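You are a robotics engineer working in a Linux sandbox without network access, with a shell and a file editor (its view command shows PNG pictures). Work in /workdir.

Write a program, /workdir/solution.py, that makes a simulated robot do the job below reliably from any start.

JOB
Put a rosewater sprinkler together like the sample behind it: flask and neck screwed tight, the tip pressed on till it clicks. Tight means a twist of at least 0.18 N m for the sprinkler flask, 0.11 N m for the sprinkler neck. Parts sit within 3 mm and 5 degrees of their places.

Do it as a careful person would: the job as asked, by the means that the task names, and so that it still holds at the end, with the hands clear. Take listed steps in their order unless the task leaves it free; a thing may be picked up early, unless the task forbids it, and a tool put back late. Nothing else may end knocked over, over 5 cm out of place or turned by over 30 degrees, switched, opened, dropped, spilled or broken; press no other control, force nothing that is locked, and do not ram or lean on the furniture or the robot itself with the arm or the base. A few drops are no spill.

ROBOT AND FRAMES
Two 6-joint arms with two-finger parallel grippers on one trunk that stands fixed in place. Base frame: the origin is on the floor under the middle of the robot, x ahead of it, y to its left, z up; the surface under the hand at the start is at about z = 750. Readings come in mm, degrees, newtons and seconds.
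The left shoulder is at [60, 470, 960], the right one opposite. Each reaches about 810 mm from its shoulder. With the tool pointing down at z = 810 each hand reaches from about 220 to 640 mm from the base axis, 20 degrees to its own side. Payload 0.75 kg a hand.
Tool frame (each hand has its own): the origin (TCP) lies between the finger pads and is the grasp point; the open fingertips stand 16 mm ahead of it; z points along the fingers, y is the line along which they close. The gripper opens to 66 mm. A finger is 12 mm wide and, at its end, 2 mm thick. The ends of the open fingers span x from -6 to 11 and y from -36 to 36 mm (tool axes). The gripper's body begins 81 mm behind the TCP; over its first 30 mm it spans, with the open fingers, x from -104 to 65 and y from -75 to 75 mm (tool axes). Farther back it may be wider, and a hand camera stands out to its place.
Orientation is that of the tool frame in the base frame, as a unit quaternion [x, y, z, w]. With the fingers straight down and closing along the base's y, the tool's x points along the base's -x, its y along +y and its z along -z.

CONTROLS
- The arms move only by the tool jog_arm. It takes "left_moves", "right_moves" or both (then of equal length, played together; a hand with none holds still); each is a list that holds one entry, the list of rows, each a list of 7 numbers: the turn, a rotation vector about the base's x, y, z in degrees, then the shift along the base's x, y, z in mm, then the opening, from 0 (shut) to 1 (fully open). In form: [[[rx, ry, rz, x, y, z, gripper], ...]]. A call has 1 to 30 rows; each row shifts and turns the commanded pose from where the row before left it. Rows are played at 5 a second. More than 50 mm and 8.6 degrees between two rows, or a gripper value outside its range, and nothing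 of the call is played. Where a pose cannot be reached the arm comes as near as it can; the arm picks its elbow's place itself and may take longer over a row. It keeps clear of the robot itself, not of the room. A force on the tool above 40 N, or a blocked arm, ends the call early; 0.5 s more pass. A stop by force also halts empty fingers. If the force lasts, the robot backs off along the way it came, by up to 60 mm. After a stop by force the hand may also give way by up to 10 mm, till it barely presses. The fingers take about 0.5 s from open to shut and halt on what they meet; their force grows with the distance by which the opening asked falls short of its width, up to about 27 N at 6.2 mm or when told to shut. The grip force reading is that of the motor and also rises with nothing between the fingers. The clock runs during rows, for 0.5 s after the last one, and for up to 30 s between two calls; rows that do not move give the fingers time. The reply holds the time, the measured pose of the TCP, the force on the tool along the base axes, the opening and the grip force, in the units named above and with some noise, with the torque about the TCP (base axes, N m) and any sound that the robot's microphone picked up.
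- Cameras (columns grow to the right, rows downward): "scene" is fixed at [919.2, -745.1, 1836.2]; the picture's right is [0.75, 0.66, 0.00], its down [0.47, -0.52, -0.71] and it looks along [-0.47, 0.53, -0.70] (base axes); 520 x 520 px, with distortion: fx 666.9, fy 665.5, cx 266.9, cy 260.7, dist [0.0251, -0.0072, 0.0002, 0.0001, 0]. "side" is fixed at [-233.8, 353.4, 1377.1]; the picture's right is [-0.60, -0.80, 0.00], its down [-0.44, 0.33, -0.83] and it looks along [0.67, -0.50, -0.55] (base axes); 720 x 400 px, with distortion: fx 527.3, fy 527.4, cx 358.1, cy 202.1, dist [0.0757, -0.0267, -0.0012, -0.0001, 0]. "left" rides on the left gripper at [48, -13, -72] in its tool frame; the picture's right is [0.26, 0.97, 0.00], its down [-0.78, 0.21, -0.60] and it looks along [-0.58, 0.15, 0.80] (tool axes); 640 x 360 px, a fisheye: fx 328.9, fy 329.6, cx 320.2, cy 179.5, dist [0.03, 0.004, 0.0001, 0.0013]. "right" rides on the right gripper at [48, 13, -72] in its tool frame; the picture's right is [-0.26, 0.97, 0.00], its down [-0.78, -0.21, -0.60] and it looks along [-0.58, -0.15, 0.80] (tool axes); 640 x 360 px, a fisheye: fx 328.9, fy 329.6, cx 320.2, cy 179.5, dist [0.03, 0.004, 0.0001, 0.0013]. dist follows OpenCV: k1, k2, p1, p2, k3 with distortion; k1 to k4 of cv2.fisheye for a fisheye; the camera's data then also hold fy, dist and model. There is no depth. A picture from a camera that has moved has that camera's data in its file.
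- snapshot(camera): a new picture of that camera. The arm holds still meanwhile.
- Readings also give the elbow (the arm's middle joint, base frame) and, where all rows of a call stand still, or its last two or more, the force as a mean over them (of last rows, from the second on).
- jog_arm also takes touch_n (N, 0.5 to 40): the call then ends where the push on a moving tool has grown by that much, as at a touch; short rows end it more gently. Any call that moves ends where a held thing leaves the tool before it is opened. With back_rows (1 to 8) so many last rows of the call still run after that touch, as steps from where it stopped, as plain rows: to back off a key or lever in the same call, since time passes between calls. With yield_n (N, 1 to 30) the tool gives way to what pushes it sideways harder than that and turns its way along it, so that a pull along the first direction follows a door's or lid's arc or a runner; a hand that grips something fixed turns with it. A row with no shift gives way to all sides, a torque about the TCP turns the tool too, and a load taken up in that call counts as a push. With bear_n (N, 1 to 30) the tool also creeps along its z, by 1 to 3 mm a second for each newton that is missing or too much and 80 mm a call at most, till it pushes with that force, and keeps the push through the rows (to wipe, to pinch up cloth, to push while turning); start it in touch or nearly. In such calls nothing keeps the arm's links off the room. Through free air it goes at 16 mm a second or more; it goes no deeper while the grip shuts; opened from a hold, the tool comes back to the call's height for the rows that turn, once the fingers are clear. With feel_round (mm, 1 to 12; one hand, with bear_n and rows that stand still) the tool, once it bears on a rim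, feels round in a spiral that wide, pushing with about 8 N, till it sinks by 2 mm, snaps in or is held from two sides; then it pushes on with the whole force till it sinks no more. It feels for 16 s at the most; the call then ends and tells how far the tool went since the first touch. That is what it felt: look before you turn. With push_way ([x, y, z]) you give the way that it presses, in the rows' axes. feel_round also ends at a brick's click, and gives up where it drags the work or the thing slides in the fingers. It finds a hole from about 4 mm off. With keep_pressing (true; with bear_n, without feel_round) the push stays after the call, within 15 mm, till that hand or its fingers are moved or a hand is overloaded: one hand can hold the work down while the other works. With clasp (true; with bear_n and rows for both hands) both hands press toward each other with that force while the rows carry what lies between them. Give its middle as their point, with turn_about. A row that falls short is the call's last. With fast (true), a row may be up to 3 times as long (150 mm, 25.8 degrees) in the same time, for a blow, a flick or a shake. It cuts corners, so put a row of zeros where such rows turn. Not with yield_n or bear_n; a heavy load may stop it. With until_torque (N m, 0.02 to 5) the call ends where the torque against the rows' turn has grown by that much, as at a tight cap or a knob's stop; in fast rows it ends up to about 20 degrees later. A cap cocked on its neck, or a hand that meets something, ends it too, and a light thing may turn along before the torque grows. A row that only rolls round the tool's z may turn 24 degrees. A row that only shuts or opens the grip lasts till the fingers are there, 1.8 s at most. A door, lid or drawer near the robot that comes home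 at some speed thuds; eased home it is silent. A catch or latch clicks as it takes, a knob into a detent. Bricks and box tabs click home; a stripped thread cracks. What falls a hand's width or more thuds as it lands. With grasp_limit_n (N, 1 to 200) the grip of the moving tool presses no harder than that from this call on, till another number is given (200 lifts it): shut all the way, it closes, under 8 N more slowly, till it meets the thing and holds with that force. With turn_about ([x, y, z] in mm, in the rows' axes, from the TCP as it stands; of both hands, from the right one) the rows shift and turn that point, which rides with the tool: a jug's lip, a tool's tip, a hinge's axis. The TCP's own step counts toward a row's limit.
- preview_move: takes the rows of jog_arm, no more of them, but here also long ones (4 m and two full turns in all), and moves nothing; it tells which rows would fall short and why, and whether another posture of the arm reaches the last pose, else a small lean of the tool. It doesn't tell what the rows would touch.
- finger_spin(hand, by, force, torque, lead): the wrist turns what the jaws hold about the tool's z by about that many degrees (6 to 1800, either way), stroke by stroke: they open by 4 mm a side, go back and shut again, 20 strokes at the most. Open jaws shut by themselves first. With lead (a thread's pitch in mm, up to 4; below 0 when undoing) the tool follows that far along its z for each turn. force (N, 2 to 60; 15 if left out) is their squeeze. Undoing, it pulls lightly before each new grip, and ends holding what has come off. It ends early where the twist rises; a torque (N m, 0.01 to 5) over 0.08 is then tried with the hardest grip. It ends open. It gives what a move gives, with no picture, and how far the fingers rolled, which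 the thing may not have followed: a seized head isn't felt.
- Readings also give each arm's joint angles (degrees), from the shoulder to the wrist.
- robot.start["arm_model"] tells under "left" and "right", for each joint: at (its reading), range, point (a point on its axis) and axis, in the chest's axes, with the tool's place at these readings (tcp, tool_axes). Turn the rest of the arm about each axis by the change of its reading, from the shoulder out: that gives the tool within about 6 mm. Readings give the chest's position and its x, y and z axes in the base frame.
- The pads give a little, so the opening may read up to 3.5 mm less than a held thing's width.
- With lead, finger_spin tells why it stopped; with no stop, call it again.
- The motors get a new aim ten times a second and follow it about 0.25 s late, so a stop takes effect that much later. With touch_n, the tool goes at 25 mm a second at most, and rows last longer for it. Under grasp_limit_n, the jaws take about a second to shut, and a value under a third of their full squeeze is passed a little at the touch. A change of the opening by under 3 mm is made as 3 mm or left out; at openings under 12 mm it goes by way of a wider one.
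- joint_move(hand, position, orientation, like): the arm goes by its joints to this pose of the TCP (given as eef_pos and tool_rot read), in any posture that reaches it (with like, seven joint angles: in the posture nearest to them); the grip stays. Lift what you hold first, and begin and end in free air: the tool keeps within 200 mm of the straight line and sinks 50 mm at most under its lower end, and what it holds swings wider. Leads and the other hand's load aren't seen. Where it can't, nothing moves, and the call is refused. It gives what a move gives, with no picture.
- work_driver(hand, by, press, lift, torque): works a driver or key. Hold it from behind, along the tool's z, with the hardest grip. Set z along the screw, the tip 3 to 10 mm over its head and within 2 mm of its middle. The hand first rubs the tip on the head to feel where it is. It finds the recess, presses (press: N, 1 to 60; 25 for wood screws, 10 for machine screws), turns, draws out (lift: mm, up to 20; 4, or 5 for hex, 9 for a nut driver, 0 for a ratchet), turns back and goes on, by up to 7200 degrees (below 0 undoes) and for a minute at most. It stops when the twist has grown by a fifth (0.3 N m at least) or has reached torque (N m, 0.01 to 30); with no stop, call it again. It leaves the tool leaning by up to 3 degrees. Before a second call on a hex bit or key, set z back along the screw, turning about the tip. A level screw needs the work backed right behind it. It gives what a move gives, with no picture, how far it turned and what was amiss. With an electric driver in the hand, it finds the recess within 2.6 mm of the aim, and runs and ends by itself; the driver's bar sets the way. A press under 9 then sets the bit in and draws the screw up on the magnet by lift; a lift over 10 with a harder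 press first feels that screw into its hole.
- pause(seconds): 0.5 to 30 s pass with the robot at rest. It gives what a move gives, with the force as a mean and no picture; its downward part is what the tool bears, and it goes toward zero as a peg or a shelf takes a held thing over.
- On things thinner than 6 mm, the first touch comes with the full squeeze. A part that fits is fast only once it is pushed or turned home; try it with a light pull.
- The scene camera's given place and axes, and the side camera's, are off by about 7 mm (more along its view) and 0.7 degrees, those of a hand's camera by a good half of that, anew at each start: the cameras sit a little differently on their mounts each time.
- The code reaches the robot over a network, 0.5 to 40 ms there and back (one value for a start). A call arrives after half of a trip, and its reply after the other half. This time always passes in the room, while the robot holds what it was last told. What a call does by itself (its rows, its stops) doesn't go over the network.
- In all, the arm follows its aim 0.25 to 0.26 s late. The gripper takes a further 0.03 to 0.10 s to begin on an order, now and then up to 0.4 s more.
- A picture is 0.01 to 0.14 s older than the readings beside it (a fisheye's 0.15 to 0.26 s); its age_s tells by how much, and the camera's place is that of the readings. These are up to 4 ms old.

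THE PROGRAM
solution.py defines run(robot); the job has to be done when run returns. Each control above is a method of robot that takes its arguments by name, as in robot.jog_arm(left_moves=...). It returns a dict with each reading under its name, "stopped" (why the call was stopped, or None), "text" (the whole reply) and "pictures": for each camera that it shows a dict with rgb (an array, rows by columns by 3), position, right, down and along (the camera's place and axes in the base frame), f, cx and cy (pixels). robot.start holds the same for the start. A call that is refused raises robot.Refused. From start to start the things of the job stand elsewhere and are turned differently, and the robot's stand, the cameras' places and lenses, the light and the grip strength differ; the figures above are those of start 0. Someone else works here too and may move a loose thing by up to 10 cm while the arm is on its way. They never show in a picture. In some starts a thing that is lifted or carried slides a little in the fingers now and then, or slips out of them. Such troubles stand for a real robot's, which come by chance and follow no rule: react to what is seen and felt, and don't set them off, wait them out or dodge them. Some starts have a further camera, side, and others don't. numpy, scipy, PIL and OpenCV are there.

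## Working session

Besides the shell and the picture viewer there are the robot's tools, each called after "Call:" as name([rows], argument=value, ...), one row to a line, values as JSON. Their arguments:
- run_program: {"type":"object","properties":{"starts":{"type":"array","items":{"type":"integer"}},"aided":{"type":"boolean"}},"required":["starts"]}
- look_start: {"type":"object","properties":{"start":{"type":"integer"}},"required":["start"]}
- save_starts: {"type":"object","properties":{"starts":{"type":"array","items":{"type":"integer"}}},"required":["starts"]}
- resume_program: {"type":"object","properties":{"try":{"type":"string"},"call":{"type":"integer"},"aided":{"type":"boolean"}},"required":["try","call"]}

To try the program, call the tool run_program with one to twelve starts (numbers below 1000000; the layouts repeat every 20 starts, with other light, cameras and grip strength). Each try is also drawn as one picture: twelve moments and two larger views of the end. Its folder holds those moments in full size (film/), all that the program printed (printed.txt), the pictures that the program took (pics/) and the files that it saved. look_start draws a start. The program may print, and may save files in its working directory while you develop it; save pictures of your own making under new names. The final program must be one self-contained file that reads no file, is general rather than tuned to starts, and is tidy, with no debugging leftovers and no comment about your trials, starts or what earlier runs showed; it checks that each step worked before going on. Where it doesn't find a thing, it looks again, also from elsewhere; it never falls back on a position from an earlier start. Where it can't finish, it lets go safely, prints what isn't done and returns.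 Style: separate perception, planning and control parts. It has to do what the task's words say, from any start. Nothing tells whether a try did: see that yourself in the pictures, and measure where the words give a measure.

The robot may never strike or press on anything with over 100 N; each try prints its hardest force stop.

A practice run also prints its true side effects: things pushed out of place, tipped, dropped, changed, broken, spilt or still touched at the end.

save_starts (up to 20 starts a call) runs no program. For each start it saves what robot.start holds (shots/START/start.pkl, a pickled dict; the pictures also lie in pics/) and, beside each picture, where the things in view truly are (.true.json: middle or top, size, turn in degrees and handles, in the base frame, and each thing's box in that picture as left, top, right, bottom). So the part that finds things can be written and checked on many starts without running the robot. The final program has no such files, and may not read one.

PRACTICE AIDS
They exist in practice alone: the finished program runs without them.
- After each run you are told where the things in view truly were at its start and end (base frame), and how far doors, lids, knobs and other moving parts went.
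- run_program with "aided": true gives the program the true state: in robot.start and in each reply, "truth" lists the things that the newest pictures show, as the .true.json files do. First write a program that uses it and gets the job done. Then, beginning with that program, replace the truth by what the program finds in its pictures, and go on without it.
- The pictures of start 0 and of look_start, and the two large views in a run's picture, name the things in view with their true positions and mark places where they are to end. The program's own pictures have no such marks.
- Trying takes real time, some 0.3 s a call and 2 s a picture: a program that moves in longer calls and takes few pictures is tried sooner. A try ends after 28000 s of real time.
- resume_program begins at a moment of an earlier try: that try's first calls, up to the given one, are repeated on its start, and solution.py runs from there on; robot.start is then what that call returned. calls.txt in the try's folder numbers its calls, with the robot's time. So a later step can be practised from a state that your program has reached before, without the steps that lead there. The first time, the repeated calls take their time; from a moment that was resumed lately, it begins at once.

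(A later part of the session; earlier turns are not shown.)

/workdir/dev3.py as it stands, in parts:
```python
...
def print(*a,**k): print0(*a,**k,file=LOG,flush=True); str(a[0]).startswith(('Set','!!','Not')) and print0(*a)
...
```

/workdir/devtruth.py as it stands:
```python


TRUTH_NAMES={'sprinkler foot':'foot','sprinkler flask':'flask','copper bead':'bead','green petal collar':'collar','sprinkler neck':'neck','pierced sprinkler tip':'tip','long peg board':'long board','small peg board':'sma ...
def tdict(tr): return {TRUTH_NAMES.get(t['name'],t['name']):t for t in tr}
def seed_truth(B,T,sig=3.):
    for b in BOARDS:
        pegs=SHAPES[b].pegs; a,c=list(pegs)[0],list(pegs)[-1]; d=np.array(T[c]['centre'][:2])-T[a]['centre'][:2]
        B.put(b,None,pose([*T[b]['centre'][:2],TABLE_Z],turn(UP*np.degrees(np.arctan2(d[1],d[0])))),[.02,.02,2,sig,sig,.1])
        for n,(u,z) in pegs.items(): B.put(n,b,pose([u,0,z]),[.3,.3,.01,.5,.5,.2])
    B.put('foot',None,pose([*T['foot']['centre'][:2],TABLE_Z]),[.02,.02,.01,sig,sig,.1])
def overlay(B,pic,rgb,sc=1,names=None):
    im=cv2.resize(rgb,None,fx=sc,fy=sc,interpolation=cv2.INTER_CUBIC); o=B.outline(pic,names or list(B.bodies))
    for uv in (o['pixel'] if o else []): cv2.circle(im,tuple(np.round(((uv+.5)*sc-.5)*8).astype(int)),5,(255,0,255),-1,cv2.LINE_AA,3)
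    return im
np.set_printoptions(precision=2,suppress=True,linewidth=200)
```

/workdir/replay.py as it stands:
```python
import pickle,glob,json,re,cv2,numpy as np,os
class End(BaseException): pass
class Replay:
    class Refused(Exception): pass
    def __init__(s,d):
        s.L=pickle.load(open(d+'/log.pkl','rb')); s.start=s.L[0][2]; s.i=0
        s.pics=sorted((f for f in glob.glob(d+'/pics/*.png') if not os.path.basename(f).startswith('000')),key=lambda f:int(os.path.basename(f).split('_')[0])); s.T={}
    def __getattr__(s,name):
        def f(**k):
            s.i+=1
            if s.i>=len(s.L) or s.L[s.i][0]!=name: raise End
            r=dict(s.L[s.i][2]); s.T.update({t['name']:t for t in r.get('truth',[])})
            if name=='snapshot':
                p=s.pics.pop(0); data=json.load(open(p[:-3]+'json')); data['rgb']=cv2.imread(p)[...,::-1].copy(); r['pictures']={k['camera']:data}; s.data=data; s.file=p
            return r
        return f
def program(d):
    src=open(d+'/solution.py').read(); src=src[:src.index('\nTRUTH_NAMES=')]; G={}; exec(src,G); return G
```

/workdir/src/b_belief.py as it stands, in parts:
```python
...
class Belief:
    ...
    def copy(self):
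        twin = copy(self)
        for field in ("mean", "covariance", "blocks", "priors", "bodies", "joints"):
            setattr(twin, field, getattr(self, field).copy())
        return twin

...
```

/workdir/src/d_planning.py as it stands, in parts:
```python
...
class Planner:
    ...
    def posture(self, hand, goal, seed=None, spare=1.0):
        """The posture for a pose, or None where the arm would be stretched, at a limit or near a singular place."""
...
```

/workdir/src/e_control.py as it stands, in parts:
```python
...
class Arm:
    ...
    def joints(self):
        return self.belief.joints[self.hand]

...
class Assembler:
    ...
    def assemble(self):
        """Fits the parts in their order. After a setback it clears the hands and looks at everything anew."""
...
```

```bash
cd /workdir && export OMP_NUM_THREADS=1; cat > t29.py <<'EOF'
import sys,pickle,time
from replay import *
np.set_printoptions(precision=2,suppress=True,linewidth=200)
d='runs/'+sys.argv[1]; G=program(d); R=Replay(d); A=G['Assembler'](R); lo,hi=map(int,sys.argv[2:4]); g0=G['Arm'].go
def go(s,goal,**k):
    j0=s.joints.copy(); m0=G['difference'](goal,s.tool)[3:]; want=s.planner.posture(s.hand,goal,j0,0.0); sag=s.sag.copy(); g0(s,goal,**k)
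    if R.i>=lo: print(R.i,s.hand[0],'miss',m0,'->',G['difference'](goal,s.tool)[3:],'want',(want-j0)[:5],'err',(want-s.joints)[:5],'sag',sag[:3],k.get('push',''))
    if R.i>hi: raise End
G['Arm'].go=go
try: A.assemble()
except End: pass
EOF
python t29.py 039_start12 58 142 | cut -c1-220
```

```text
58 l miss [ -0.47  -0.67 -20.95] -> [2.31 0.7  1.36] want [-0.08  2.66 -0.37 -0.   -0.86] err [ 0.27  0.04 -0.38  0.23  0.34] sag [-0.1  -1.24 -0.03] 
61 l miss [ 2.79  1.32 -5.89] -> [ 1.45 -0.18  1.63] want [ 0.34  0.95 -0.48  0.18 -0.05] err [ 0.11 -0.1  -0.1   0.09 -0.12] sag [-0.01 -1.23 -0.16] 
64 l miss [ 1.88  0.48 -1.84] -> [0.94 0.1  0.42] want [ 0.19  0.37 -0.26  0.05 -0.07] err [ 0.09  0.04 -0.18  0.07  0.12] sag [ 0.03 -1.26 -0.2 ] 
65 l miss [0.94 0.1  0.  ] -> [ 0.98 -0.4   1.78] want [ 0.09  0.09 -0.16  0.07  0.06] err [ 0.06 -0.15 -0.04  0.1  -0.14] sag [ 0.07 -1.25 -0.26] 
66 l miss [ 0.98 -0.4   0.  ] -> [-0.09 -0.11 -0.51] want [ 0.06  0.05  0.02  0.08 -0.39] err [-0.08  0.07 -0.01 -0.35 -0.03] sag [ 0.09 -1.3  -0.27] 
67 l miss [-0.09 -0.11 -5.82] -> [-2.68  1.73 -4.66] want [-0.08  0.66  0.16 -0.39 -0.79] err [-0.12  0.36  0.09 -0.28  0.55] sag [ 0.06 -1.28 -0.27] 
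68 l miss [-2.68  1.73 -2.98] -> [-1.87  1.06 -2.8 ] want [-0.12  0.17  0.04 -0.26  0.79] err [-0.1   0.16  0.2  -0.25  0.16] sag [ 0.06 -1.28 -0.27] 0
69 l miss [-1.87  1.06 -2.99] -> [-1.87  1.04 -2.89] want [-0.1   0.18  0.2  -0.25  0.13] err [-0.07  0.17  0.21 -0.07  0.13] sag [ 0.06 -1.28 -0.27] 1.5
72 l miss [ 0.    0.   15.36] -> [ 0.29 -1.85  2.08] want [-0.   -1.65 -0.57  0.12  2.23] err [-0.06 -0.04 -0.35  0.35  0.24] sag [ 0.06 -1.28 -0.27] 
75 l miss [-0.94  0.71  0.15] -> [ 1.37 -0.94  2.49] want [ 0.12  0.58 -1.77  0.85  3.4 ] err [ 0.02 -0.03 -0.47 -0.01  0.41] sag [ 0.06 -1.28 -0.27] 
78 l miss [ 1.63 -0.02 -4.73] -> [ 0.73 -1.06  0.79] want [ 0.12  0.87 -0.63  0.02  0.27] err [ 0.04  0.06 -0.25  0.34  0.04] sag [ 0.07 -1.29 -0.44] 
81 l miss [ 1.26 -0.35 -2.82] -> [ 0.3  -0.04  1.02] want [ 0.13  0.51 -0.29  0.33 -0.15] err [ 0.04 -0.07 -0.1   0.13  0.17] sag [ 0.08 -1.27 -0.52] 
82 l miss [ 0.3  -0.04 -6.48] -> [-0.38  0.35 -0.59] want [ 0.04  0.74  0.16  0.11 -0.91] err [-0.06 -0.03  0.21 -0.28 -0.21] sag [ 0.1  -1.3  -0.56] 
83 l miss [ -0.38   0.35 -22.39] -> [-2.01  1.24 -3.03] want [-0.06  2.45  0.78 -0.34 -3.25] err [-0.11  0.07  0.55 -0.33 -0.44] sag [ 0.1  -1.3  -0.56] 0
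84 l miss [-2.01  1.24 -3.03] -> [-1.82  1.05 -2.12] want [-0.11  0.07  0.55 -0.32 -0.44] err [-0.11 -0.02  0.52 -0.31 -0.38] sag [ 0.1  -1.3  -0.56] 1.5
85 l miss [-1.82  1.05 -2.12] -> [-1.5   0.82 -0.86] want [-0.11 -0.02  0.52 -0.31 -0.38] err [-0.09 -0.18  0.58 -0.23 -0.5 ] sag [ 0.1  -1.3  -0.56] 3
88 l miss [0. 0. 0.] -> [-0.45 -0.25  0.49] want [-0.  0.  0.  0. -0.] err [-0.13 -0.1   0.07 -0.44 -0.02] sag [ 0.1  -1.3  -0.56] 0
90 l miss [ 0.  0. 12.] -> [-0.1   0.35  0.11] want [-0.   -1.35 -0.28  0.04  1.64] err [ 0.01 -0.07  0.12 -0.04 -0.07] sag [ 0.1  -1.3  -0.56] 
91 l miss [ 0.    0.   29.33] -> [-0.43  0.58 -0.  ] want [-0.01 -3.09 -1.06  0.09  4.16] err [ 0.03 -0.08  0.11  0.08  0.07] sag [ 0.1  -1.3  -0.56] 
99 l miss [ -0.96   3.52 -72.23] -> [-1.53 -0.1   1.33] want [  0.18   8.43   4.48  -0.25 -11.82] err [-0.25 -0.46  0.41 -0.18 -0.22] sag [ 0.19 -0.86 -0.14] 
101 l miss [ -1.02   0.6  -13.44] -> [-0.09 -1.15  1.35] want [-0.13  1.57  0.95 -0.21 -2.75] err [-0.21 -0.28  0.12 -0.18 -0.25] sag [-0.   -1.23  0.19] 
103 l miss [ 0.2  -0.57 -5.83] -> [ 0.1   0.17 -0.1 ] want [-0.13  0.73  0.34 -0.21 -1.43] err [-0.04 -0.17  0.33 -0.19 -0.55] sag [-0.08 -1.32  0.23] 
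106 l miss [ 0.  0. 20.] -> [ 2.21 -2.71  1.7 ] want [-0.01 -2.77 -0.64  0.04  3.43] err [ 0.03  0.1  -0.62  0.25  0.21] sag [-0.09 -1.38  0.35] 
107 l miss [ 2.21 -2.71 15.7 ] -> [ 2.77 -2.96  2.17] want [ 0.02 -1.73 -1.22  0.27  2.66] err [ 0.07  0.12 -0.75  0.26  0.26] sag [-0.09 -1.38  0.35] 
115 l miss [ 1.18  0.18 -9.39] -> [-2.35  1.14 -0.2 ] want [ 0.1   0.12  1.64 -0.03 -2.5 ] err [-0.04 -0.44  0.86  0.12 -0.27] sag [-0.07 -1.71 -0.19] 
118 l miss [-1.35  1.7  -6.83] -> [-0.12 -0.18  2.61] want [ 0.07  0.01  1.34  0.08 -1.26] err [-0.04 -0.03 -0.48 -0.03  0.68] sag [-0.08 -1.87  0.12] 
121 l miss [ 0.67  0.29 -0.76] -> [-0.27 -1.32 -0.47] want [ 0.05  0.24 -0.29 -0.08  0.2 ] err [-0.06  0.15 -0.18  0.18 -0.02] sag [-0.1  -1.87 -0.05] 
122 l miss [-0.27 -1.32 -0.47] -> [ 1.19 -0.58  1.12] want [-0.06  0.15 -0.18  0.18 -0.03] err [ 0.08 -0.01 -0.22  0.1  -0.05] sag [-0.12 -1.82 -0.11] 
123 l miss [ 1.19 -0.58  0.  ] -> [ 0.2   0.71 -0.03] want [ 0.08  0.07 -0.13  0.1  -0.21] err [ 0.07  0.06 -0.11  0.    0.22] sag [-0.09 -1.82 -0.19] 
124 l miss [0.2  0.71 0.  ] -> [ 0.65  0.31 -0.32] want [ 0.07  0.06 -0.11  0.    0.22] err [ 0.06 -0.07  0.19 -0.03 -0.3 ] sag [-0.06 -1.8  -0.23] 
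125 l miss [ 0.65  0.32 -6.73] -> [-0.84  1.71 -4.05] want [ 0.07  0.37  0.66 -0.04 -1.22] err [ 0.06  0.19  0.45 -0.03 -0.24] sag [-0.04 -1.82 -0.16] 
126 l miss [-0.84  1.71 -3.  ] -> [-0.84  1.71 -3.  ] want [ 0.06  0.12  0.38 -0.03 -0.1 ] err [ 0.06  0.12  0.38 -0.03 -0.1 ] sag [-0.04 -1.82 -0.16] 0
127 l miss [-0.84  1.71 -3.  ] -> [-0.96  2.99 -2.62] want [ 0.06  0.12  0.38 -0.03 -0.1 ] err [ 0.12  0.13  0.28 -0.13  0.31] sag [-0.04 -1.82 -0.16] 1.5
130 l miss [ 0.    0.   16.13] -> [-0.09 -1.02  3.46] want [ 0.01 -1.02 -1.3  -0.    2.31] err [-0.07 -0.29 -0.15  0.05  0.16] sag [-0.04 -1.82 -0.16] 
133 l miss [0.75 3.28 1.35] -> [-0.76  0.47 -0.09] want [ 0.92 -1.99  3.42  1.63 -3.41] err [ 0.04 -0.18  0.35  0.16 -0.16] sag [-0.04 -1.82 -0.16] 
136 l miss [-0.04  0.97 -6.77] -> [-1.44  0.89 -2.27] want [ 0.14  0.26  0.89  0.17 -1.21] err [-0.02 -0.01  0.47  0.05 -0.19] sag [-0.03 -1.89 -0.04] 
139 l miss [-0.27  1.66 -5.7 ] -> [-0.48  0.27 -1.53] want [ 0.12  0.26  0.68  0.   -0.73] err [-0.02  0.18 -0.03 -0.02  0.1 ] sag [-0.03 -1.89  0.12] 
140 l miss [-0.47  0.27 -9.03] -> [-0.75  0.29 -2.08] want [-0.02  0.71  0.5  -0.01 -0.97] err [-0.02  0.21  0.02  0.03  0.07] sag [-0.04 -1.83  0.11] 
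141 l miss [-0.75  0.29 -3.  ] -> [-0.66  0.39 -1.7 ] want [-0.02  0.28  0.08  0.03 -0.06] err [-0.01  0.19 -0.02  0.02  0.13] sag [-0.04 -1.83  0.11] 0
142 l miss [-0.66  0.39 -4.88] -> [-0.63 -0.7  -1.12] want [-0.01  0.43  0.19  0.02 -0.31] err [-0.07  0.29 -0.31  0.1   0.31] sag [-0.04 -1.83  0.11] 1.5
145 l miss [0. 0. 0.] -> [-0.95 -0.57  0.28] want [ 0.  0.  0. -0. -0.] err [-0.1  -0.06  0.06  0.04  0.03] sag [-0.04 -1.83  0.11] 4
```

```bash
cd /workdir && ls && wc -l src/*.py && cat mkdev.sh
```

```text
an1.py
an2.py
armfit.py
bundle.py
cam.py
col.py
dev2.py
dev3.py
devlib.py
devtruth.py
e1.py
e10.py
e11.py
e12.py
e13.py
e14.py
e15.py
e16.py
e17.py
e2.py
e3.py
e4.py
e5.py
e6.py
e7.py
e8.py
e9.py
ed.py
fingerfit.py
fit004.pkl
fitset.py
fm_left.npy
fm_right.npy
hold.py
jc.py
jl.py
kin.py
lg.py
mk.sh
mkdev.sh
off.py
ov.py
p1.py
p2.py
p3.py
p4.py
p5.py
pics
prof.pkl
rect.py
replay.py
route.pkl
runs
shapes.py
shots
sm.py
solution.py
src
src_v1
src_v2
start0
t1.py
t10.py
t11.py
t12.py
t13.py
t14.py
t15.py
t16.py
t17.py
t18.py
t19.py
t2.py
t20.py
t21.py
t22.py
t23.py
t24.py
t25.py
t26.py
t27.py
t28.py
t29.py
t3.py
t4.py
t5.py
t6.py
t7.py
t8.py
t9.py
tools.py
v
   397 src/a_geometry.py
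   367 src/b_belief.py
   337 src/c_eyes.py
   362 src/d_planning.py
   551 src/e_control.py
  2014 total
./mk.sh src/a_geometry.py src/b_belief.py src/c_eyes.py src/d_planning.py src/e_control.py devtruth.py dev3.py ${1:-e11.py}
```

```bash
cd /workdir && cat src/a_geometry.py src/b_belief.py
```

```text
"""Puts a rosewater sprinkler together: foot, bead, flask, collar, neck, tip.

Lengths are in mm, angles in degrees, poses are 4 x 4 matrices in the base frame.
"""
from collections import Counter, namedtuple
from copy import copy
from itertools import islice, product

import cv2
import numpy as np
from scipy.spatial.transform import Rotation

HANDS = ("left", "right")
OTHER = {"left": "right", "right": "left"}
TABLE_Z = 750.0
TRUNK_FRONT, TRUNK_TOP = 180.0, 842.0
OPENING = 66.0
UP = np.array([0.0, 0.0, 1.0])
DEG = np.pi / 180


# ======================================================================== geometry

def turn(vector):
    """Rotation matrix of a rotation vector in degrees."""
    return cv2.Rodrigues(np.asarray(vector, float) * DEG)[0]


def turn_vector(rotation):
    return Rotation.from_matrix(rotation).as_rotvec() / DEG


def pose(position=(0, 0, 0), rotation=np.eye(3)):
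    result = np.eye(4)
    result[:3, :3], result[:3, 3] = rotation, position
    return result


def inverse(frame):
    return pose(-frame[:3, 3] @ frame[:3, :3], frame[:3, :3].T)


def outward(frame, points):
    """Points given in a frame, in the axes that the frame itself is given in."""
    return np.asarray(points, float) @ frame[:3, :3].T + frame[:3, 3]


def inward(frame, points):
    return (np.asarray(points, float) - frame[:3, 3]) @ frame[:3, :3]


def shifted(frame, shift):
    return pose(frame[:3, 3] + shift, frame[:3, :3])


def difference(goal, frame):
    """The turn and the shift that take a frame to a goal."""
    return np.r_[turn_vector(goal[:3, :3] @ frame[:3, :3].T), goal[:3, 3] - frame[:3, 3]]


def unit(vectors):
    return vectors / (np.linalg.norm(vectors, axis=-1, keepdims=True) + 1e-12)


def angle_between(a, b):
    return np.arctan2(np.linalg.norm(np.cross(a, b)), np.dot(a, b)) / DEG


def rotation_onto(a, b):
    """The shortest rotation that takes direction a to direction b."""
    return turn(unit(np.cross(a, b)) * angle_between(a, b))


def bearing(vector):
    return np.arctan2(vector[1], vector[0]) / DEG


def ramp(values, low, high):
    return np.clip((values - low) / (high - low), 0, 1)


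def behind_trunk(eye, points):
    """Which points of the work area the robot's trunk, a wide platform, hides from an eye."""
    share = (TRUNK_FRONT - eye[0]) / np.maximum(points[..., 0] - eye[0], 1e-6)
    return (share > 0) & (eye[2] + share * (points[..., 2] - eye[2]) < TRUNK_TOP + 3)


class Lens:
    """A pinhole camera with distortion, or a fisheye."""

    def __init__(self, data):
        self.focal = np.array([data["f"], data.get("fy", data["f"])], float)
        self.centre = np.array([data["cx"], data["cy"]], float)
        self.k = np.array(data.get("dist", [0] * 5), float)
        self.fisheye = data.get("model") == "fisheye"
        self.size = np.array(data["rgb"].shape[1::-1])

    def project(self, points):
        k = self.k
        if self.fisheye:
            radius = np.hypot(points[..., 0], points[..., 1]) + 1e-12
            angle = np.arctan2(radius, points[..., 2])
            a2 = angle * angle
            scale = angle * (1 + a2 * (k[0] + a2 * (k[1] + a2 * (k[2] + a2 * k[3])))) / radius
            return points[..., :2] * scale[..., None] * self.focal + self.centre
        depth = np.maximum(points[..., 2], 1e-6)
        x, y = points[..., 0] / depth, points[..., 1] / depth
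        r2 = np.minimum(x * x + y * y, 2.0)
        scale = 1 + r2 * (k[0] + r2 * (k[1] + r2 * k[4]))
        plane = np.stack([x * scale + 2 * k[2] * x * y + k[3] * (r2 + 2 * x * x),
                          y * scale + k[2] * (r2 + 2 * y * y) + 2 * k[3] * x * y], -1)
        return plane * self.focal + self.centre

    def covers(self, pixels, margin=5):
        return ((pixels > margin) & (pixels < self.size - 1 - margin)).all(-1)


class Chain:
    """Kinematics of one arm. Twists are columns: the turn, then the shift of the origin.

    Joint angles are counted alike for both arms: the first about the vertical, the two rolls against the tool's z.
    """
    MOVING = [0, 1, 3, 4, 5, 6]

    def __init__(self, start, hand):
        model = start["arm_model"][hand]
        chest = pose(start["chest position"], np.array(start["chest axes"], float).T)
        tool_axes = Rotation.from_matrix(np.array(model["tool_axes"], float).T).as_matrix()
        self.tool = chest @ pose(model["tcp"], tool_axes)
        axes = unit(np.array(model["axis"], float)[self.MOVING] @ chest[:3, :3].T)
        self.points = outward(chest, np.array(model["point"])[self.MOVING])
        self.signs = np.sign([axes[0] @ UP, 1, 1, axes[3] @ (self.points[2] - self.points[4]), 1, -axes[5] @ self.tool[:3, 2]])
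        self.axes = axes * self.signs[:, None]
        self.limits = np.sort(np.array(model["range"], float)[self.MOVING] * self.signs[:, None])
        self.zero = self.from_reading(model["at"])
        self.shoulder = self.points[1]

    def from_reading(self, angles):
        return np.array(angles, float)[self.MOVING] * self.signs

    def to_reading(self, joints):
        return np.insert(joints * self.signs, 2, 0.0).tolist()

    def links(self, joints):
        """How far each link has moved from the model's posture."""
        frames, frame = [], np.eye(4)
        for point, axis, angle in zip(self.points, self.axes, joints - self.zero):
            rotation = turn(axis * angle)
            frame = frame @ pose(point - rotation @ point, rotation)
            frames.append(frame)
        return np.array(frames)

    def forward(self, joints):
        return self.links(joints)[-1] @ self.tool

    def forward_twists(self, joints):
        frames = self.links(joints)
        axes = np.einsum("nij,nj->ni", frames[:, :3, :3], self.axes) * DEG
        points = np.einsum("nij,nj->ni", frames[:, :3, :3], self.points) + frames[:, :3, 3]
        return frames[-1] @ self.tool, np.vstack([axes.T, np.cross(points, axes).T])

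    def forward_rates(self, joints):
        """The tool's pose, and its turn and the shift of its point for a degree of each joint."""
        tool, twists = self.forward_twists(joints)
        return tool, np.vstack([twists[:3] / DEG, twists[3:] + np.cross(twists[:3].T, tool[:3, 3]).T])

    def solve(self, goal, seed):
        """Joint angles near the seed that give the pose, or None."""
        joints = np.array(seed, float)
        for _ in range(40):
            tool, rates = self.forward_rates(joints)
            error = difference(goal, tool)
            if np.abs(error).max() < 1e-3:
                return joints
            step = np.linalg.solve(rates.T @ rates + 1e-4 * np.eye(6), rates.T @ error)
            joints += step * min(1.0, 20 / np.abs(step).max())
        return None

    def refine(self, joints, read):
        """The joint angles that agree best with the rounded readings of both the joints and the tool's pose."""
        tool, rates = self.forward_rates(joints)
        weights = np.array([0.5, 0.5, 0.5, 0.4, 0.4, 0.4])
        return joints + np.linalg.solve(np.eye(6) + rates.T * weights @ rates, rates.T * weights @ difference(read, tool))


# ======================================================================== shapes

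FELT, WOOD, BRASS, COPPER, ENAMEL, RUBBER = range(6)
LIMB, CREASE = 0, 1


class Edges:
    """Sampled edges: points, tangents, directions out of the material, kind, material, weight."""

    def __init__(self):
        self.pieces = []

    def add(self, points, tangents, normals, kind, material, weight=1.0):
        count = len(points)
        self.pieces.append((points, np.broadcast_to(tangents, (count, 3)), np.broadcast_to(normals, (count, 3)),
                            np.broadcast_to(kind, count), np.full(count, material), np.full(count, weight)))

    def arrays(self):
        return [np.concatenate(column) for column in zip(*self.pieces)]


class Lathe:
    """A solid of revolution; its profile (radius, height) runs from the bottom to the top."""

    def __init__(self, material, profile, bore=None):
        self.material, self.bore = material, bore
        self.profile = np.array(profile, float)
        self.radius, self.height = self.profile.max(0)
        heights = np.linspace(0, self.height, int(self.height / 9) + 2)
        self.skin = np.vstack([self._circle(r, 12, 0)[0] * r + z * UP for z in heights for r in [self.radius_at(z)]])
        self.rings = np.array([self._circle(16.0, 2 * np.pi, 0)[0] * r + z * UP for r, z in self.profile])
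        self.heart = self._circle(1.0, 1.0, 0)[0] * self.radius / 2 + self.profile[self.profile[:, 0].argmax(), 1] * UP

    def radius_at(self, height):
        return float(np.interp(height, self.profile[:, 1], self.profile[:, 0]))

    def edges(self, eye, step):
        corners = np.vstack([[0, 0], self.profile, [0, self.height]])
        spans = np.diff(corners, axis=0)
        lengths = np.linalg.norm(spans, axis=1)
        faces = np.c_[spans[:, 1], -spans[:, 0]] / lengths[:, None]
        toward = np.arctan2(eye[1], eye[0])
        swing = faces[:, 0] * (np.hypot(eye[0], eye[1]) + 1e-6)
        level = faces[:, 1] * (eye[2] - corners[:-1, 1]) - faces[:, 0] * corners[:-1, 0]
        edges = Edges()
        for i in np.flatnonzero(np.abs(level) < np.abs(swing)):
            count = max(1, round(lengths[i] / step))
            along = corners[i] + ((np.arange(count) + 0.5) / count)[:, None] * spans[i]
            for side in (1, -1):
                angle = toward + side * np.arccos(-level[i] / swing[i])
                plane = np.array([[np.cos(angle), np.sin(angle), 0], UP])
                edges.add(along @ plane, spans[i] @ plane / lengths[i], faces[i] @ plane, LIMB, self.material)
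        for i in range(1, len(corners) - 1):
            bend = np.arctan2(spans[i - 1, 0] * spans[i, 1] - spans[i - 1, 1] * spans[i, 0], spans[i - 1] @ spans[i])
            if bend <= 0:
                continue
            radial, tangent = self._circle(corners[i, 0], step, toward)
            facing = radial[:, 0] * np.cos(toward) + radial[:, 1] * np.sin(toward)
            below, above = (swing[j] * facing + level[j] > 0 for j in (i - 1, i))
            crease = below & above
            keep = (below != above) | (crease & (bend > 1.0))
            normal = np.where(crease[:, None], [1.0, 0.0], faces[i - 1] + faces[i])
            edges.add((corners[i, 0] * radial + corners[i, 1] * UP)[keep], tangent[keep],
                      (normal[:, :1] * radial + normal[:, 1:] * UP)[keep], crease[keep].astype(int), self.material)
        if self.bore and eye[2] > self.height:
            radial, tangent = self._circle(self.bore, step, toward)
            edges.add(self.bore * radial + self.height * UP, tangent, -radial, CREASE, self.material)
        return edges.arrays()

    @staticmethod
    def _circle(radius, step, start):
        count = max(8, int(2 * np.pi * radius / step))
        angles = start + (np.arange(count) + 0.5) / count * 2 * np.pi
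        cos, sin, zero = np.cos(angles), np.sin(angles), np.zeros(count)
        return np.c_[cos, sin, zero], np.c_[-sin, cos, zero]

    def hides(self, eye, points, grow):
        """Which of the points lie behind this solid, grown by so much, as seen from the eye."""
        rays = eye - points
        reach = np.linalg.norm(rays, axis=1, keepdims=True)
        rays = rays / reach
        rising = np.diff(self.profile[:, 1]) > 0.05
        (r0, z0), (r1, z1) = self.profile[:-1][rising].T, self.profile[1:][rising].T
        dz = np.where(np.abs(rays[:, 2:]) < 1e-6, 1e-6, rays[:, 2:])
        enter, leave = (z0 + 0.02 - points[:, 2:]) / dz, (z1 - 0.02 - points[:, 2:]) / dz
        near, far = np.maximum(np.minimum(enter, leave), 0.6), np.minimum(np.maximum(enter, leave), reach)
        slope = (r1 - r0) / (z1 - z0)
        radius, growth = r0 + grow + slope * (points[:, 2:] - z0), slope * dz
        a = (rays[:, :2] ** 2).sum(1, keepdims=True) - growth ** 2
        b = (points[:, :2] * rays[:, :2]).sum(1, keepdims=True) - radius * growth
        c = (points[:, :2] ** 2).sum(1, keepdims=True) - radius ** 2
        deepest = np.clip(-b / np.maximum(a, 1e-9), near, far)
        inside = np.min([a * t * t + 2 * b * t + c for t in (near, far, deepest)], axis=0) < 0
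        return ((near < far) & inside).any(1)


class Board:
    """A wooden tray lined with felt; pegs maps each part to its place along the tray and its height."""
    material, height, rim, felt_z = FELT, 10.5, 5.64, 11.4

    def __init__(self, length, pegs):
        self.half, self.pegs = np.array([length / 2, 44.9]), pegs
        self.radius = np.linalg.norm(self.half)
        self.corners = np.array([[1, -1], [1, 1], [-1, 1], [-1, -1.0]]) * self.half
        self.skin = np.array([[along, 0, 29.0] for along, _ in pegs.values()])
        self.heart = np.array([turn(UP * angle) @ [28, 0, self.felt_z] for angle in range(0, 360, 45)])

    def edges(self, eye, step):
        corners = np.array([[1, -1], [1, 1], [-1, 1], [-1, -1], [1, -1.0]])
        edges = Edges()
        for a, b in zip(corners[:-1], corners[1:]):
            normal = (a + b) / 2
            facing = eye[:2] @ normal > self.half @ np.abs(normal)
            lines = [(self.half - self.rim, self.felt_z, LIMB, FELT, 1.0),
                     (self.half, self.height, CREASE if facing else LIMB, WOOD, 1.0)]
            if facing:
                lines.append((self.half, 0.0, LIMB, WOOD, 0.3))
            for half, height, kind, material, weight in lines:
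                count = max(3, int(np.linalg.norm((b - a) * half) / step / 2))
                along = (np.arange(count) + 0.5) / count * 0.94 + 0.03
                edges.add(np.c_[(a + along[:, None] * (b - a)) * half, np.full(count, height)],
                          np.r_[(b - a) / 2, 0], np.r_[normal, 0], kind, material, weight)
        return edges.arrays()

    def hides(self, eye, points, grow):
        rays = eye - points
        rays = np.where(np.abs(rays) < 1e-9, 1e-9, rays)
        low = (np.r_[0.3 - self.half, 0] - points) / rays
        high = (np.r_[self.half - 0.3, self.height - 0.3] - points) / rays
        return np.maximum(np.minimum(low, high).max(1), 0) < np.minimum(np.maximum(low, high).min(1), 1)


class Fingers:
    """The edges of both fingers that their hand's camera sees against the room."""
    CORNERS = np.array([[-1.14, 0.02, 15.38], [8.65, 0.56, 16.86], [-22.86, 6.09, -45.0], [15.82, 17.56, -20.0]])
    LINES = ((0, 1, 0.15, 0.85), (0, 2, 0.04, 1.0), (1, 3, 0.04, 1.0))
    SMALLEST_GAP = 33.0

    def __init__(self, gap):
        self.gap = gap

    def edges(self, eye, step):
        edges = Edges()
        for side in (1, -1):
            corners = (self.CORNERS + [0, self.gap / 2, 0]) * [1, side, 1]
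            for a, b, first, last in self.LINES:
                span = corners[b] - corners[a]
                along = np.linspace(first, last, max(2, int(np.linalg.norm(span) / step / 1.5)))
                normal = unit(np.cross(span, corners[a] - eye))
                normal *= np.sign(normal @ (corners[a] - corners.mean(0)))
< truncated lines 336-477 >
... points in (inner, outer))
        return (inside - outside) * (shown & also_shown), shown & also_shown

    def match(self, outline, spread):
        """For each outline point: how far along its normal the fitting edge lies, and how clear that edge is."""
        reach = np.ceil(3 * spread.max() + 2.5)
        steps = np.arange(-reach, reach + 0.1, 0.5)
        normals = outline["normal"]
        pixels = outline["pixel"][:, None] + steps[:, None] * normals[:, None]
        sideways = np.c_[normals[:, 1], -normals[:, 0]][:, None]
        colour = sum(self.sample(self.colour, pixels + k * sideways) for k in (-1, 0, 1)) / 3
        rows = np.arange(len(normals))
        material = np.array([self.sample(layer, pixels) for layer in self.materials])[outline["material"], rows]
        slope = np.linalg.norm(colour[:, 2:] - colour[:, :-2], axis=2)[:, 2:-2]
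        middle, steps = slope[:, 1:-1], steps[4:-4]
        crease = (outline["kind"] == CREASE)[:, None]
        gate = np.where(crease, 0.5 * (0.05 + material[:, :-8]), 0.05 + material[:, :-8] * (1 - 0.7 * material[:, 8:]))
        quality = ((middle >= slope[:, :-2]) & (middle > slope[:, 2:])) * middle / (middle + 5) * gate
        score = quality * np.exp(-steps ** 2 / (2 * spread[:, None] ** 2)) * (np.abs(steps) < 3 * spread[:, None])
        best = score.argmax(1)
        before, peak, after = (slope[rows, best + k] for k in range(3))
        fraction = 0.25 * (before - after) / np.minimum(before - 2 * peak + after, -1e-6)
        found = score[rows, best] > 0
        return (steps[best] + fraction) * found, quality[rows, best] * found


def given_pose(data):
    axes = Rotation.from_matrix(np.c_[data["right"], data["down"], data["along"]]).as_matrix()
    return pose(data["position"], axes)


def read_pose(reading, hand):
    return pose(reading[hand + "_eef_pos"], Rotation.from_quat(reading[hand + "_tool_rot"]).as_matrix())


# ======================================================================== perception: where things are

# A thing with its nominal place in the frame of its parent: the room (None), a hand or another body.
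Body = namedtuple("Body", "shape parent place")


class Belief:
    """One Gaussian over the arms' joint errors, the cameras' mounts and the poses of all bodies.

    Each has a block of six numbers. Pictures update them all at once, by fitting outlines to edges.
    """
    JOINT_ERROR = np.array([1.5, 1.5, 1.5, 2.5, 2.5, 3.0])
    JOINT_DRIFT = np.array([0.06, 0.08, 0.08, 0.15, 0.15, 0.15])
    DRIFT_LENGTH = 15.0
    HAND_MOUNT = np.array([0.45, 0.45, 0.45, 2.5, 2.5, 5.0])
    FIXED_MOUNT = np.array([0.6, 0.6, 0.6, 6.0, 6.0, 12.0])
    EDGE_NOISE = 1.5
    SPREADS = (9.0, 6.0, 4.0, 2.8, 2.0, 1.4, 1.1)

    def __init__(self, start):
        self.mean, self.covariance = np.zeros(0), np.zeros((0, 0))
        self.blocks, self.priors, self.bodies = {}, {}, {}
        self.chains = {hand: Chain(start, hand) for hand in HANDS}
        self.mounts = {hand: inverse(read_pose(start, hand)) @ given_pose(start["pictures"][hand]) for hand in HANDS}
        self.joints = {hand: self.chains[hand].zero for hand in HANDS}
        self.cameras = tuple(start["pictures"])
        for hand in HANDS:
            self._restart(("error", hand), self.JOINT_ERROR)
            self._restart(("drift", hand), self.JOINT_DRIFT)
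        for camera in self.cameras:
            self._restart(("mount", camera), self.HAND_MOUNT if camera in HANDS else self.FIXED_MOUNT)

    # ---------------------------------------------------------------- bookkeeping

    def _restart(self, key, sigma):
        if key not in self.blocks:
            self.blocks[key] = slice(len(self.mean), len(self.mean) + 6)
            self.mean, self.covariance = np.pad(self.mean, (0, 6)), np.pad(self.covariance, (0, 6))
        block = self.blocks[key]
        self.priors[key] = np.square(sigma)
        self.mean[block] = self.covariance[block] = self.covariance[:, block] = 0
        self.covariance[block, block] = np.diag(self.priors[key])

    def copy(self):
        twin = copy(self)
        for field in ("mean", "covariance", "blocks", "priors", "bodies", "joints"):
            setattr(twin, field, getattr(self, field).copy())
        return twin

    def put(self, name, parent, place, sigma):
        """Starts a body anew at a place in its parent's frame; sigma is for its turn, then its shift."""
        self.bodies[name] = Body(SHAPES[name], parent, place)
        self._restart(name, sigma)

    def loosen(self, key, sigma):
        block = self.blocks[key]
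        self.covariance[block, block] += np.diag(np.square(sigma))

    def forget_certainty(self):
        """Keeps the estimates but returns to the first uncertainty, so that pictures can be used once more."""
        self.covariance = np.diag(np.concatenate([self.priors[key] for key in self.blocks]))

    def hand_over(self, name, parent, sigma):
        """Ties a body, where it stands, to another parent, and adds to its uncertainty."""
        body, block = self.bodies[name], self.blocks[name]
        frame, twists = self.frame(name)
        parent_frame, parent_twists = self.frame(parent)
        change = np.eye(len(self.mean))
        change[block] = np.linalg.solve(self._own_twists(frame, frame), twists - parent_twists)
        self.covariance = change @ self.covariance @ change.T
        self.bodies[name] = body._replace(parent=parent, place=inverse(parent_frame) @ frame)
        self.mean[block] = 0
        self.loosen(name, sigma)

    def follow(self, joints):
        """Takes the arms' new readings; what was learnt for one posture only fades as they leave it."""
        for hand in HANDS:
            keep = self._kept_drift(hand, joints[hand])
            block = self.blocks["drift", hand]
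            self.mean[block] *= keep
            self.covariance[block] *= keep
            self.covariance[:, block] *= keep
            self.loosen(("drift", hand), self.JOINT_DRIFT * np.sqrt(1 - keep ** 2))
            self.joints[hand] = joints[hand]

    def _kept_drift(self, hand, joints):
        way = np.linalg.norm((joints - self.joints[hand]) * [1, 1, 1, 1, 1, 0.1])
        return np.exp(-way / self.DRIFT_LENGTH)

    def held(self, hand):
        """The body that is in a hand, or None."""
        return next((name for name, body in self.bodies.items() if body.parent == hand), None)

    def carrier(self, name):
        """The hand that a body goes with, or None."""
        while name in self.bodies:
            name = self.bodies[name].parent
        return name

    def stack(self, name):
        """A body and all that sit on it."""
        return [name, *(upper for other, body in self.bodies.items() if body.parent == name for upper in self.stack(other))]

    def ground(self, points):
        """The height of the table, or of a board's felt, under some points."""
        over = [(np.abs(inward(self.pose(name), points)[..., :2]) < SHAPES[name].half).all(-1) for name in BOARDS]
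        return TABLE_Z + Board.felt_z * np.any(over, axis=0)

    def joint_error(self, hand, joints):
        """True less read joint angles, near these readings."""
        drift = self.mean[self.blocks["drift", hand]] * self._kept_drift(hand, joints)
        return self.mean[self.blocks["error", hand]] + drift

    # ---------------------------------------------------------------- frames

    @staticmethod
    def _own_twists(frame, nominal):
        axes = frame[:3, :3] * DEG
        return np.block([[axes, np.zeros((3, 3))], [np.cross(frame[:3, 3], axes.T).T, nominal[:3, :3]]])

    def _displaced(self, key, nominal, twists):
        block = self.blocks[key]
        frame = nominal @ pose(self.mean[block][3:], turn(self.mean[block][:3]))
        twists = twists.copy()
        twists[:, block] += self._own_twists(frame, nominal)
        return frame, twists

    def frame(self, name):
        """The pose of a body or a tool, and how each number of the estimate moves it."""
        twists = np.zeros((6, len(self.mean)))
        if name is None:
            return np.eye(4), twists
        if name in HANDS:
            joints = self.joints[name]
            tool, by_joint = self.chains[name].forward_twists(joints + self.joint_error(name, joints))
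            twists[:, self.blocks["error", name]] = twists[:, self.blocks["drift", name]] = by_joint
            return tool, twists
        body = self.bodies[name]
        parent, twists = self.frame(body.parent)
        return self._displaced(name, parent @ body.place, twists)

    def camera_frame(self, picture):
        if picture.camera not in HANDS:
            return self._displaced(("mount", picture.camera), picture.given, self.frame(None)[1])
        tool, twists = self.frame(picture.camera)
        return self._displaced(("mount", picture.camera), tool @ self.mounts[picture.camera], twists)

    def pose(self, name):
        return self.frame(name)[0]

    def position(self, name):
        return self.pose(name)[:3, 3]

    def relative(self, name, other):
        return inverse(self.pose(other)) @ self.pose(name)

    def doubt(self, name, other, point):
        """Covariance of the gap between two frames at a point of the room."""
        twists = self.frame(name)[1] - self.frame(other)[1]
        rates = twists[3:] + np.cross(twists[:3].T, point).T
        return rates @ self.covariance @ rates.T

    # ---------------------------------------------------------------- fitting

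    def outline(self, picture, names, spacing=3.5):
        """The visible edge points of these bodies, with the rate at which the estimate moves each across its edge."""
        camera, camera_twists = self.camera_frame(picture)
        lens, eye = picture.lens, camera[:3, 3]
        frames = {name: self.frame(name) for name in self.bodies}
        seen = [(name, self.bodies[name].shape, *frames[name]) for name in names]
        fingers = None
        if picture.camera in HANDS:
            fingers, (tool, tool_twists) = Fingers(picture.gaps[picture.camera]), self.frame(picture.camera)
            if fingers.gap > Fingers.SMALLEST_GAP:
                seen.append(("fingers", fingers, tool, tool_twists))
        pieces = []
        for name, shape, frame, twists in seen:
            step = spacing * np.linalg.norm(eye - frame[:3, 3]) / lens.focal[0]
            points, tangents, normals, kind, material, weight = shape.edges(inward(frame, eye), step)
            points = outward(frame, points)
            local = inward(camera, points)
            pixels = lens.project(local)
            keep = (local[:, 2] > 5) & lens.covers(pixels)
            if name != "fingers":
                keep &= ~behind_trunk(eye, points)
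                if self.bodies[name].parent != picture.camera:
                    keep[keep] = ~picture.masked[pixels[keep, 1].astype(int), pixels[keep, 0].astype(int)]
                if fingers:
                    keep &= ~fingers.hides(inward(tool, eye), inward(tool, points))
            for other, body in self.bodies.items():
                keep[keep] = ~self._hidden(body.shape, frames[other][0], eye, points[keep], -0.25 if other == name else 1.0)
            rates = np.stack([(lens.project(local[keep] + 1e-2 * axis) - pixels[keep]) / 1e-2 for axis in camera[:3, :3]], -1)
            along = unit(np.einsum("nij,nj->ni", rates, tangents[keep] @ frame[:3, :3].T))
            across = np.c_[-along[:, 1], along[:, 0]]
            gradient = np.einsum("ni,nij->nj", across, rates)
            side = np.where((gradient * (normals[keep] @ frame[:3, :3].T)).sum(1, keepdims=True) < 0, -1.0, 1.0)
            gradient *= side
            pieces.append(dict(name=np.full(keep.sum(), name), pixel=pixels[keep], normal=across * side, kind=kind[keep],
                               material=material[keep], weight=weight[keep],
                               rate=np.c_[np.cross(points[keep], gradient), gradient] @ (twists - camera_twists)))
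        return {key: np.concatenate([piece[key] for piece in pieces]) for key in pieces[0]} if pieces else None

    @staticmethod
    def _hidden(shape, frame, eye, points, grow):
        middle = outward(frame, [0, 0, shape.height / 2]) - eye
        size = np.hypot(shape.radius, shape.height / 2) + 2
        near = np.linalg.norm(np.cross(unit(points - eye), middle), axis=1) < size
        if near.any():
            near[near] = shape.hides(inward(frame, eye), inward(frame, points[near]), grow)
        return near

    def observe(self, picture, names, pins=()):
        """Fits these bodies to the picture. Returns, for each, how well it fits (0 to 1) and its count of edge points.

        Pins (body, point on it, pixel) tell roughly where a body shows; they only start the fit.
        """
        prior, information = self.mean.copy(), np.linalg.inv(self.covariance)
        for _ in range(3 if pins else 0):
            rates, misses = self._pinned(picture, pins)
            self.mean += np.linalg.solve(information + rates.T @ rates / 4, rates.T @ misses / 4 + information @ (prior - self.mean))
        for widest in self.SPREADS:
            outline = self.outline(picture, names)
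            if outline is None or len(outline["name"]) < 3:
                self.mean = prior
                return {name: (0.0, 0) for name in names}
            rates = outline["rate"]
            spread = np.clip(2 * np.sqrt(((rates @ self.covariance) * rates).sum(1)), self.SPREADS[-1], widest)
            misses, quality = picture.match(outline, spread)
            step = np.zeros_like(prior)
            for _ in range(5):
                left = misses - rates @ step
                weight = quality * outline["weight"] / (1 + (left / (0.6 * spread)) ** 2) / self.EDGE_NOISE ** 2
                total = information + rates.T @ (rates * weight[:, None])
                step = np.linalg.solve(total, rates.T @ (weight * misses) + information @ (prior - self.mean))
            self.mean += step
        self.covariance = np.linalg.inv((total + total.T) / 2)
        agreement = quality * (np.abs(misses - rates @ step) < 1.2)
        limb = outline["kind"] == LIMB
        return {name: (float(agreement[mine].mean()) if mine.any() else 0.0, int(mine.sum()))
                for name in (*names, "fingers") for mine in [limb & (outline["name"] == name)]}

    def _pinned(self, picture, pins):
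        camera, camera_twists = self.camera_frame(picture)
        rates, misses = [], []
        for name, point, pixel in pins:
            frame, twists = self.frame(name)
            point = outward(frame, point)
            local = inward(camera, point)
            shown = picture.lens.project(local)
            gradient = (picture.lens.project(local + 1e-2 * camera[:3, :3]) - shown).T / 1e-2
            rates.append(np.c_[np.cross(point, gradient), gradient] @ (twists - camera_twists))
            misses.append(pixel - shown)
        return np.vstack(rates), np.concatenate(misses)
```

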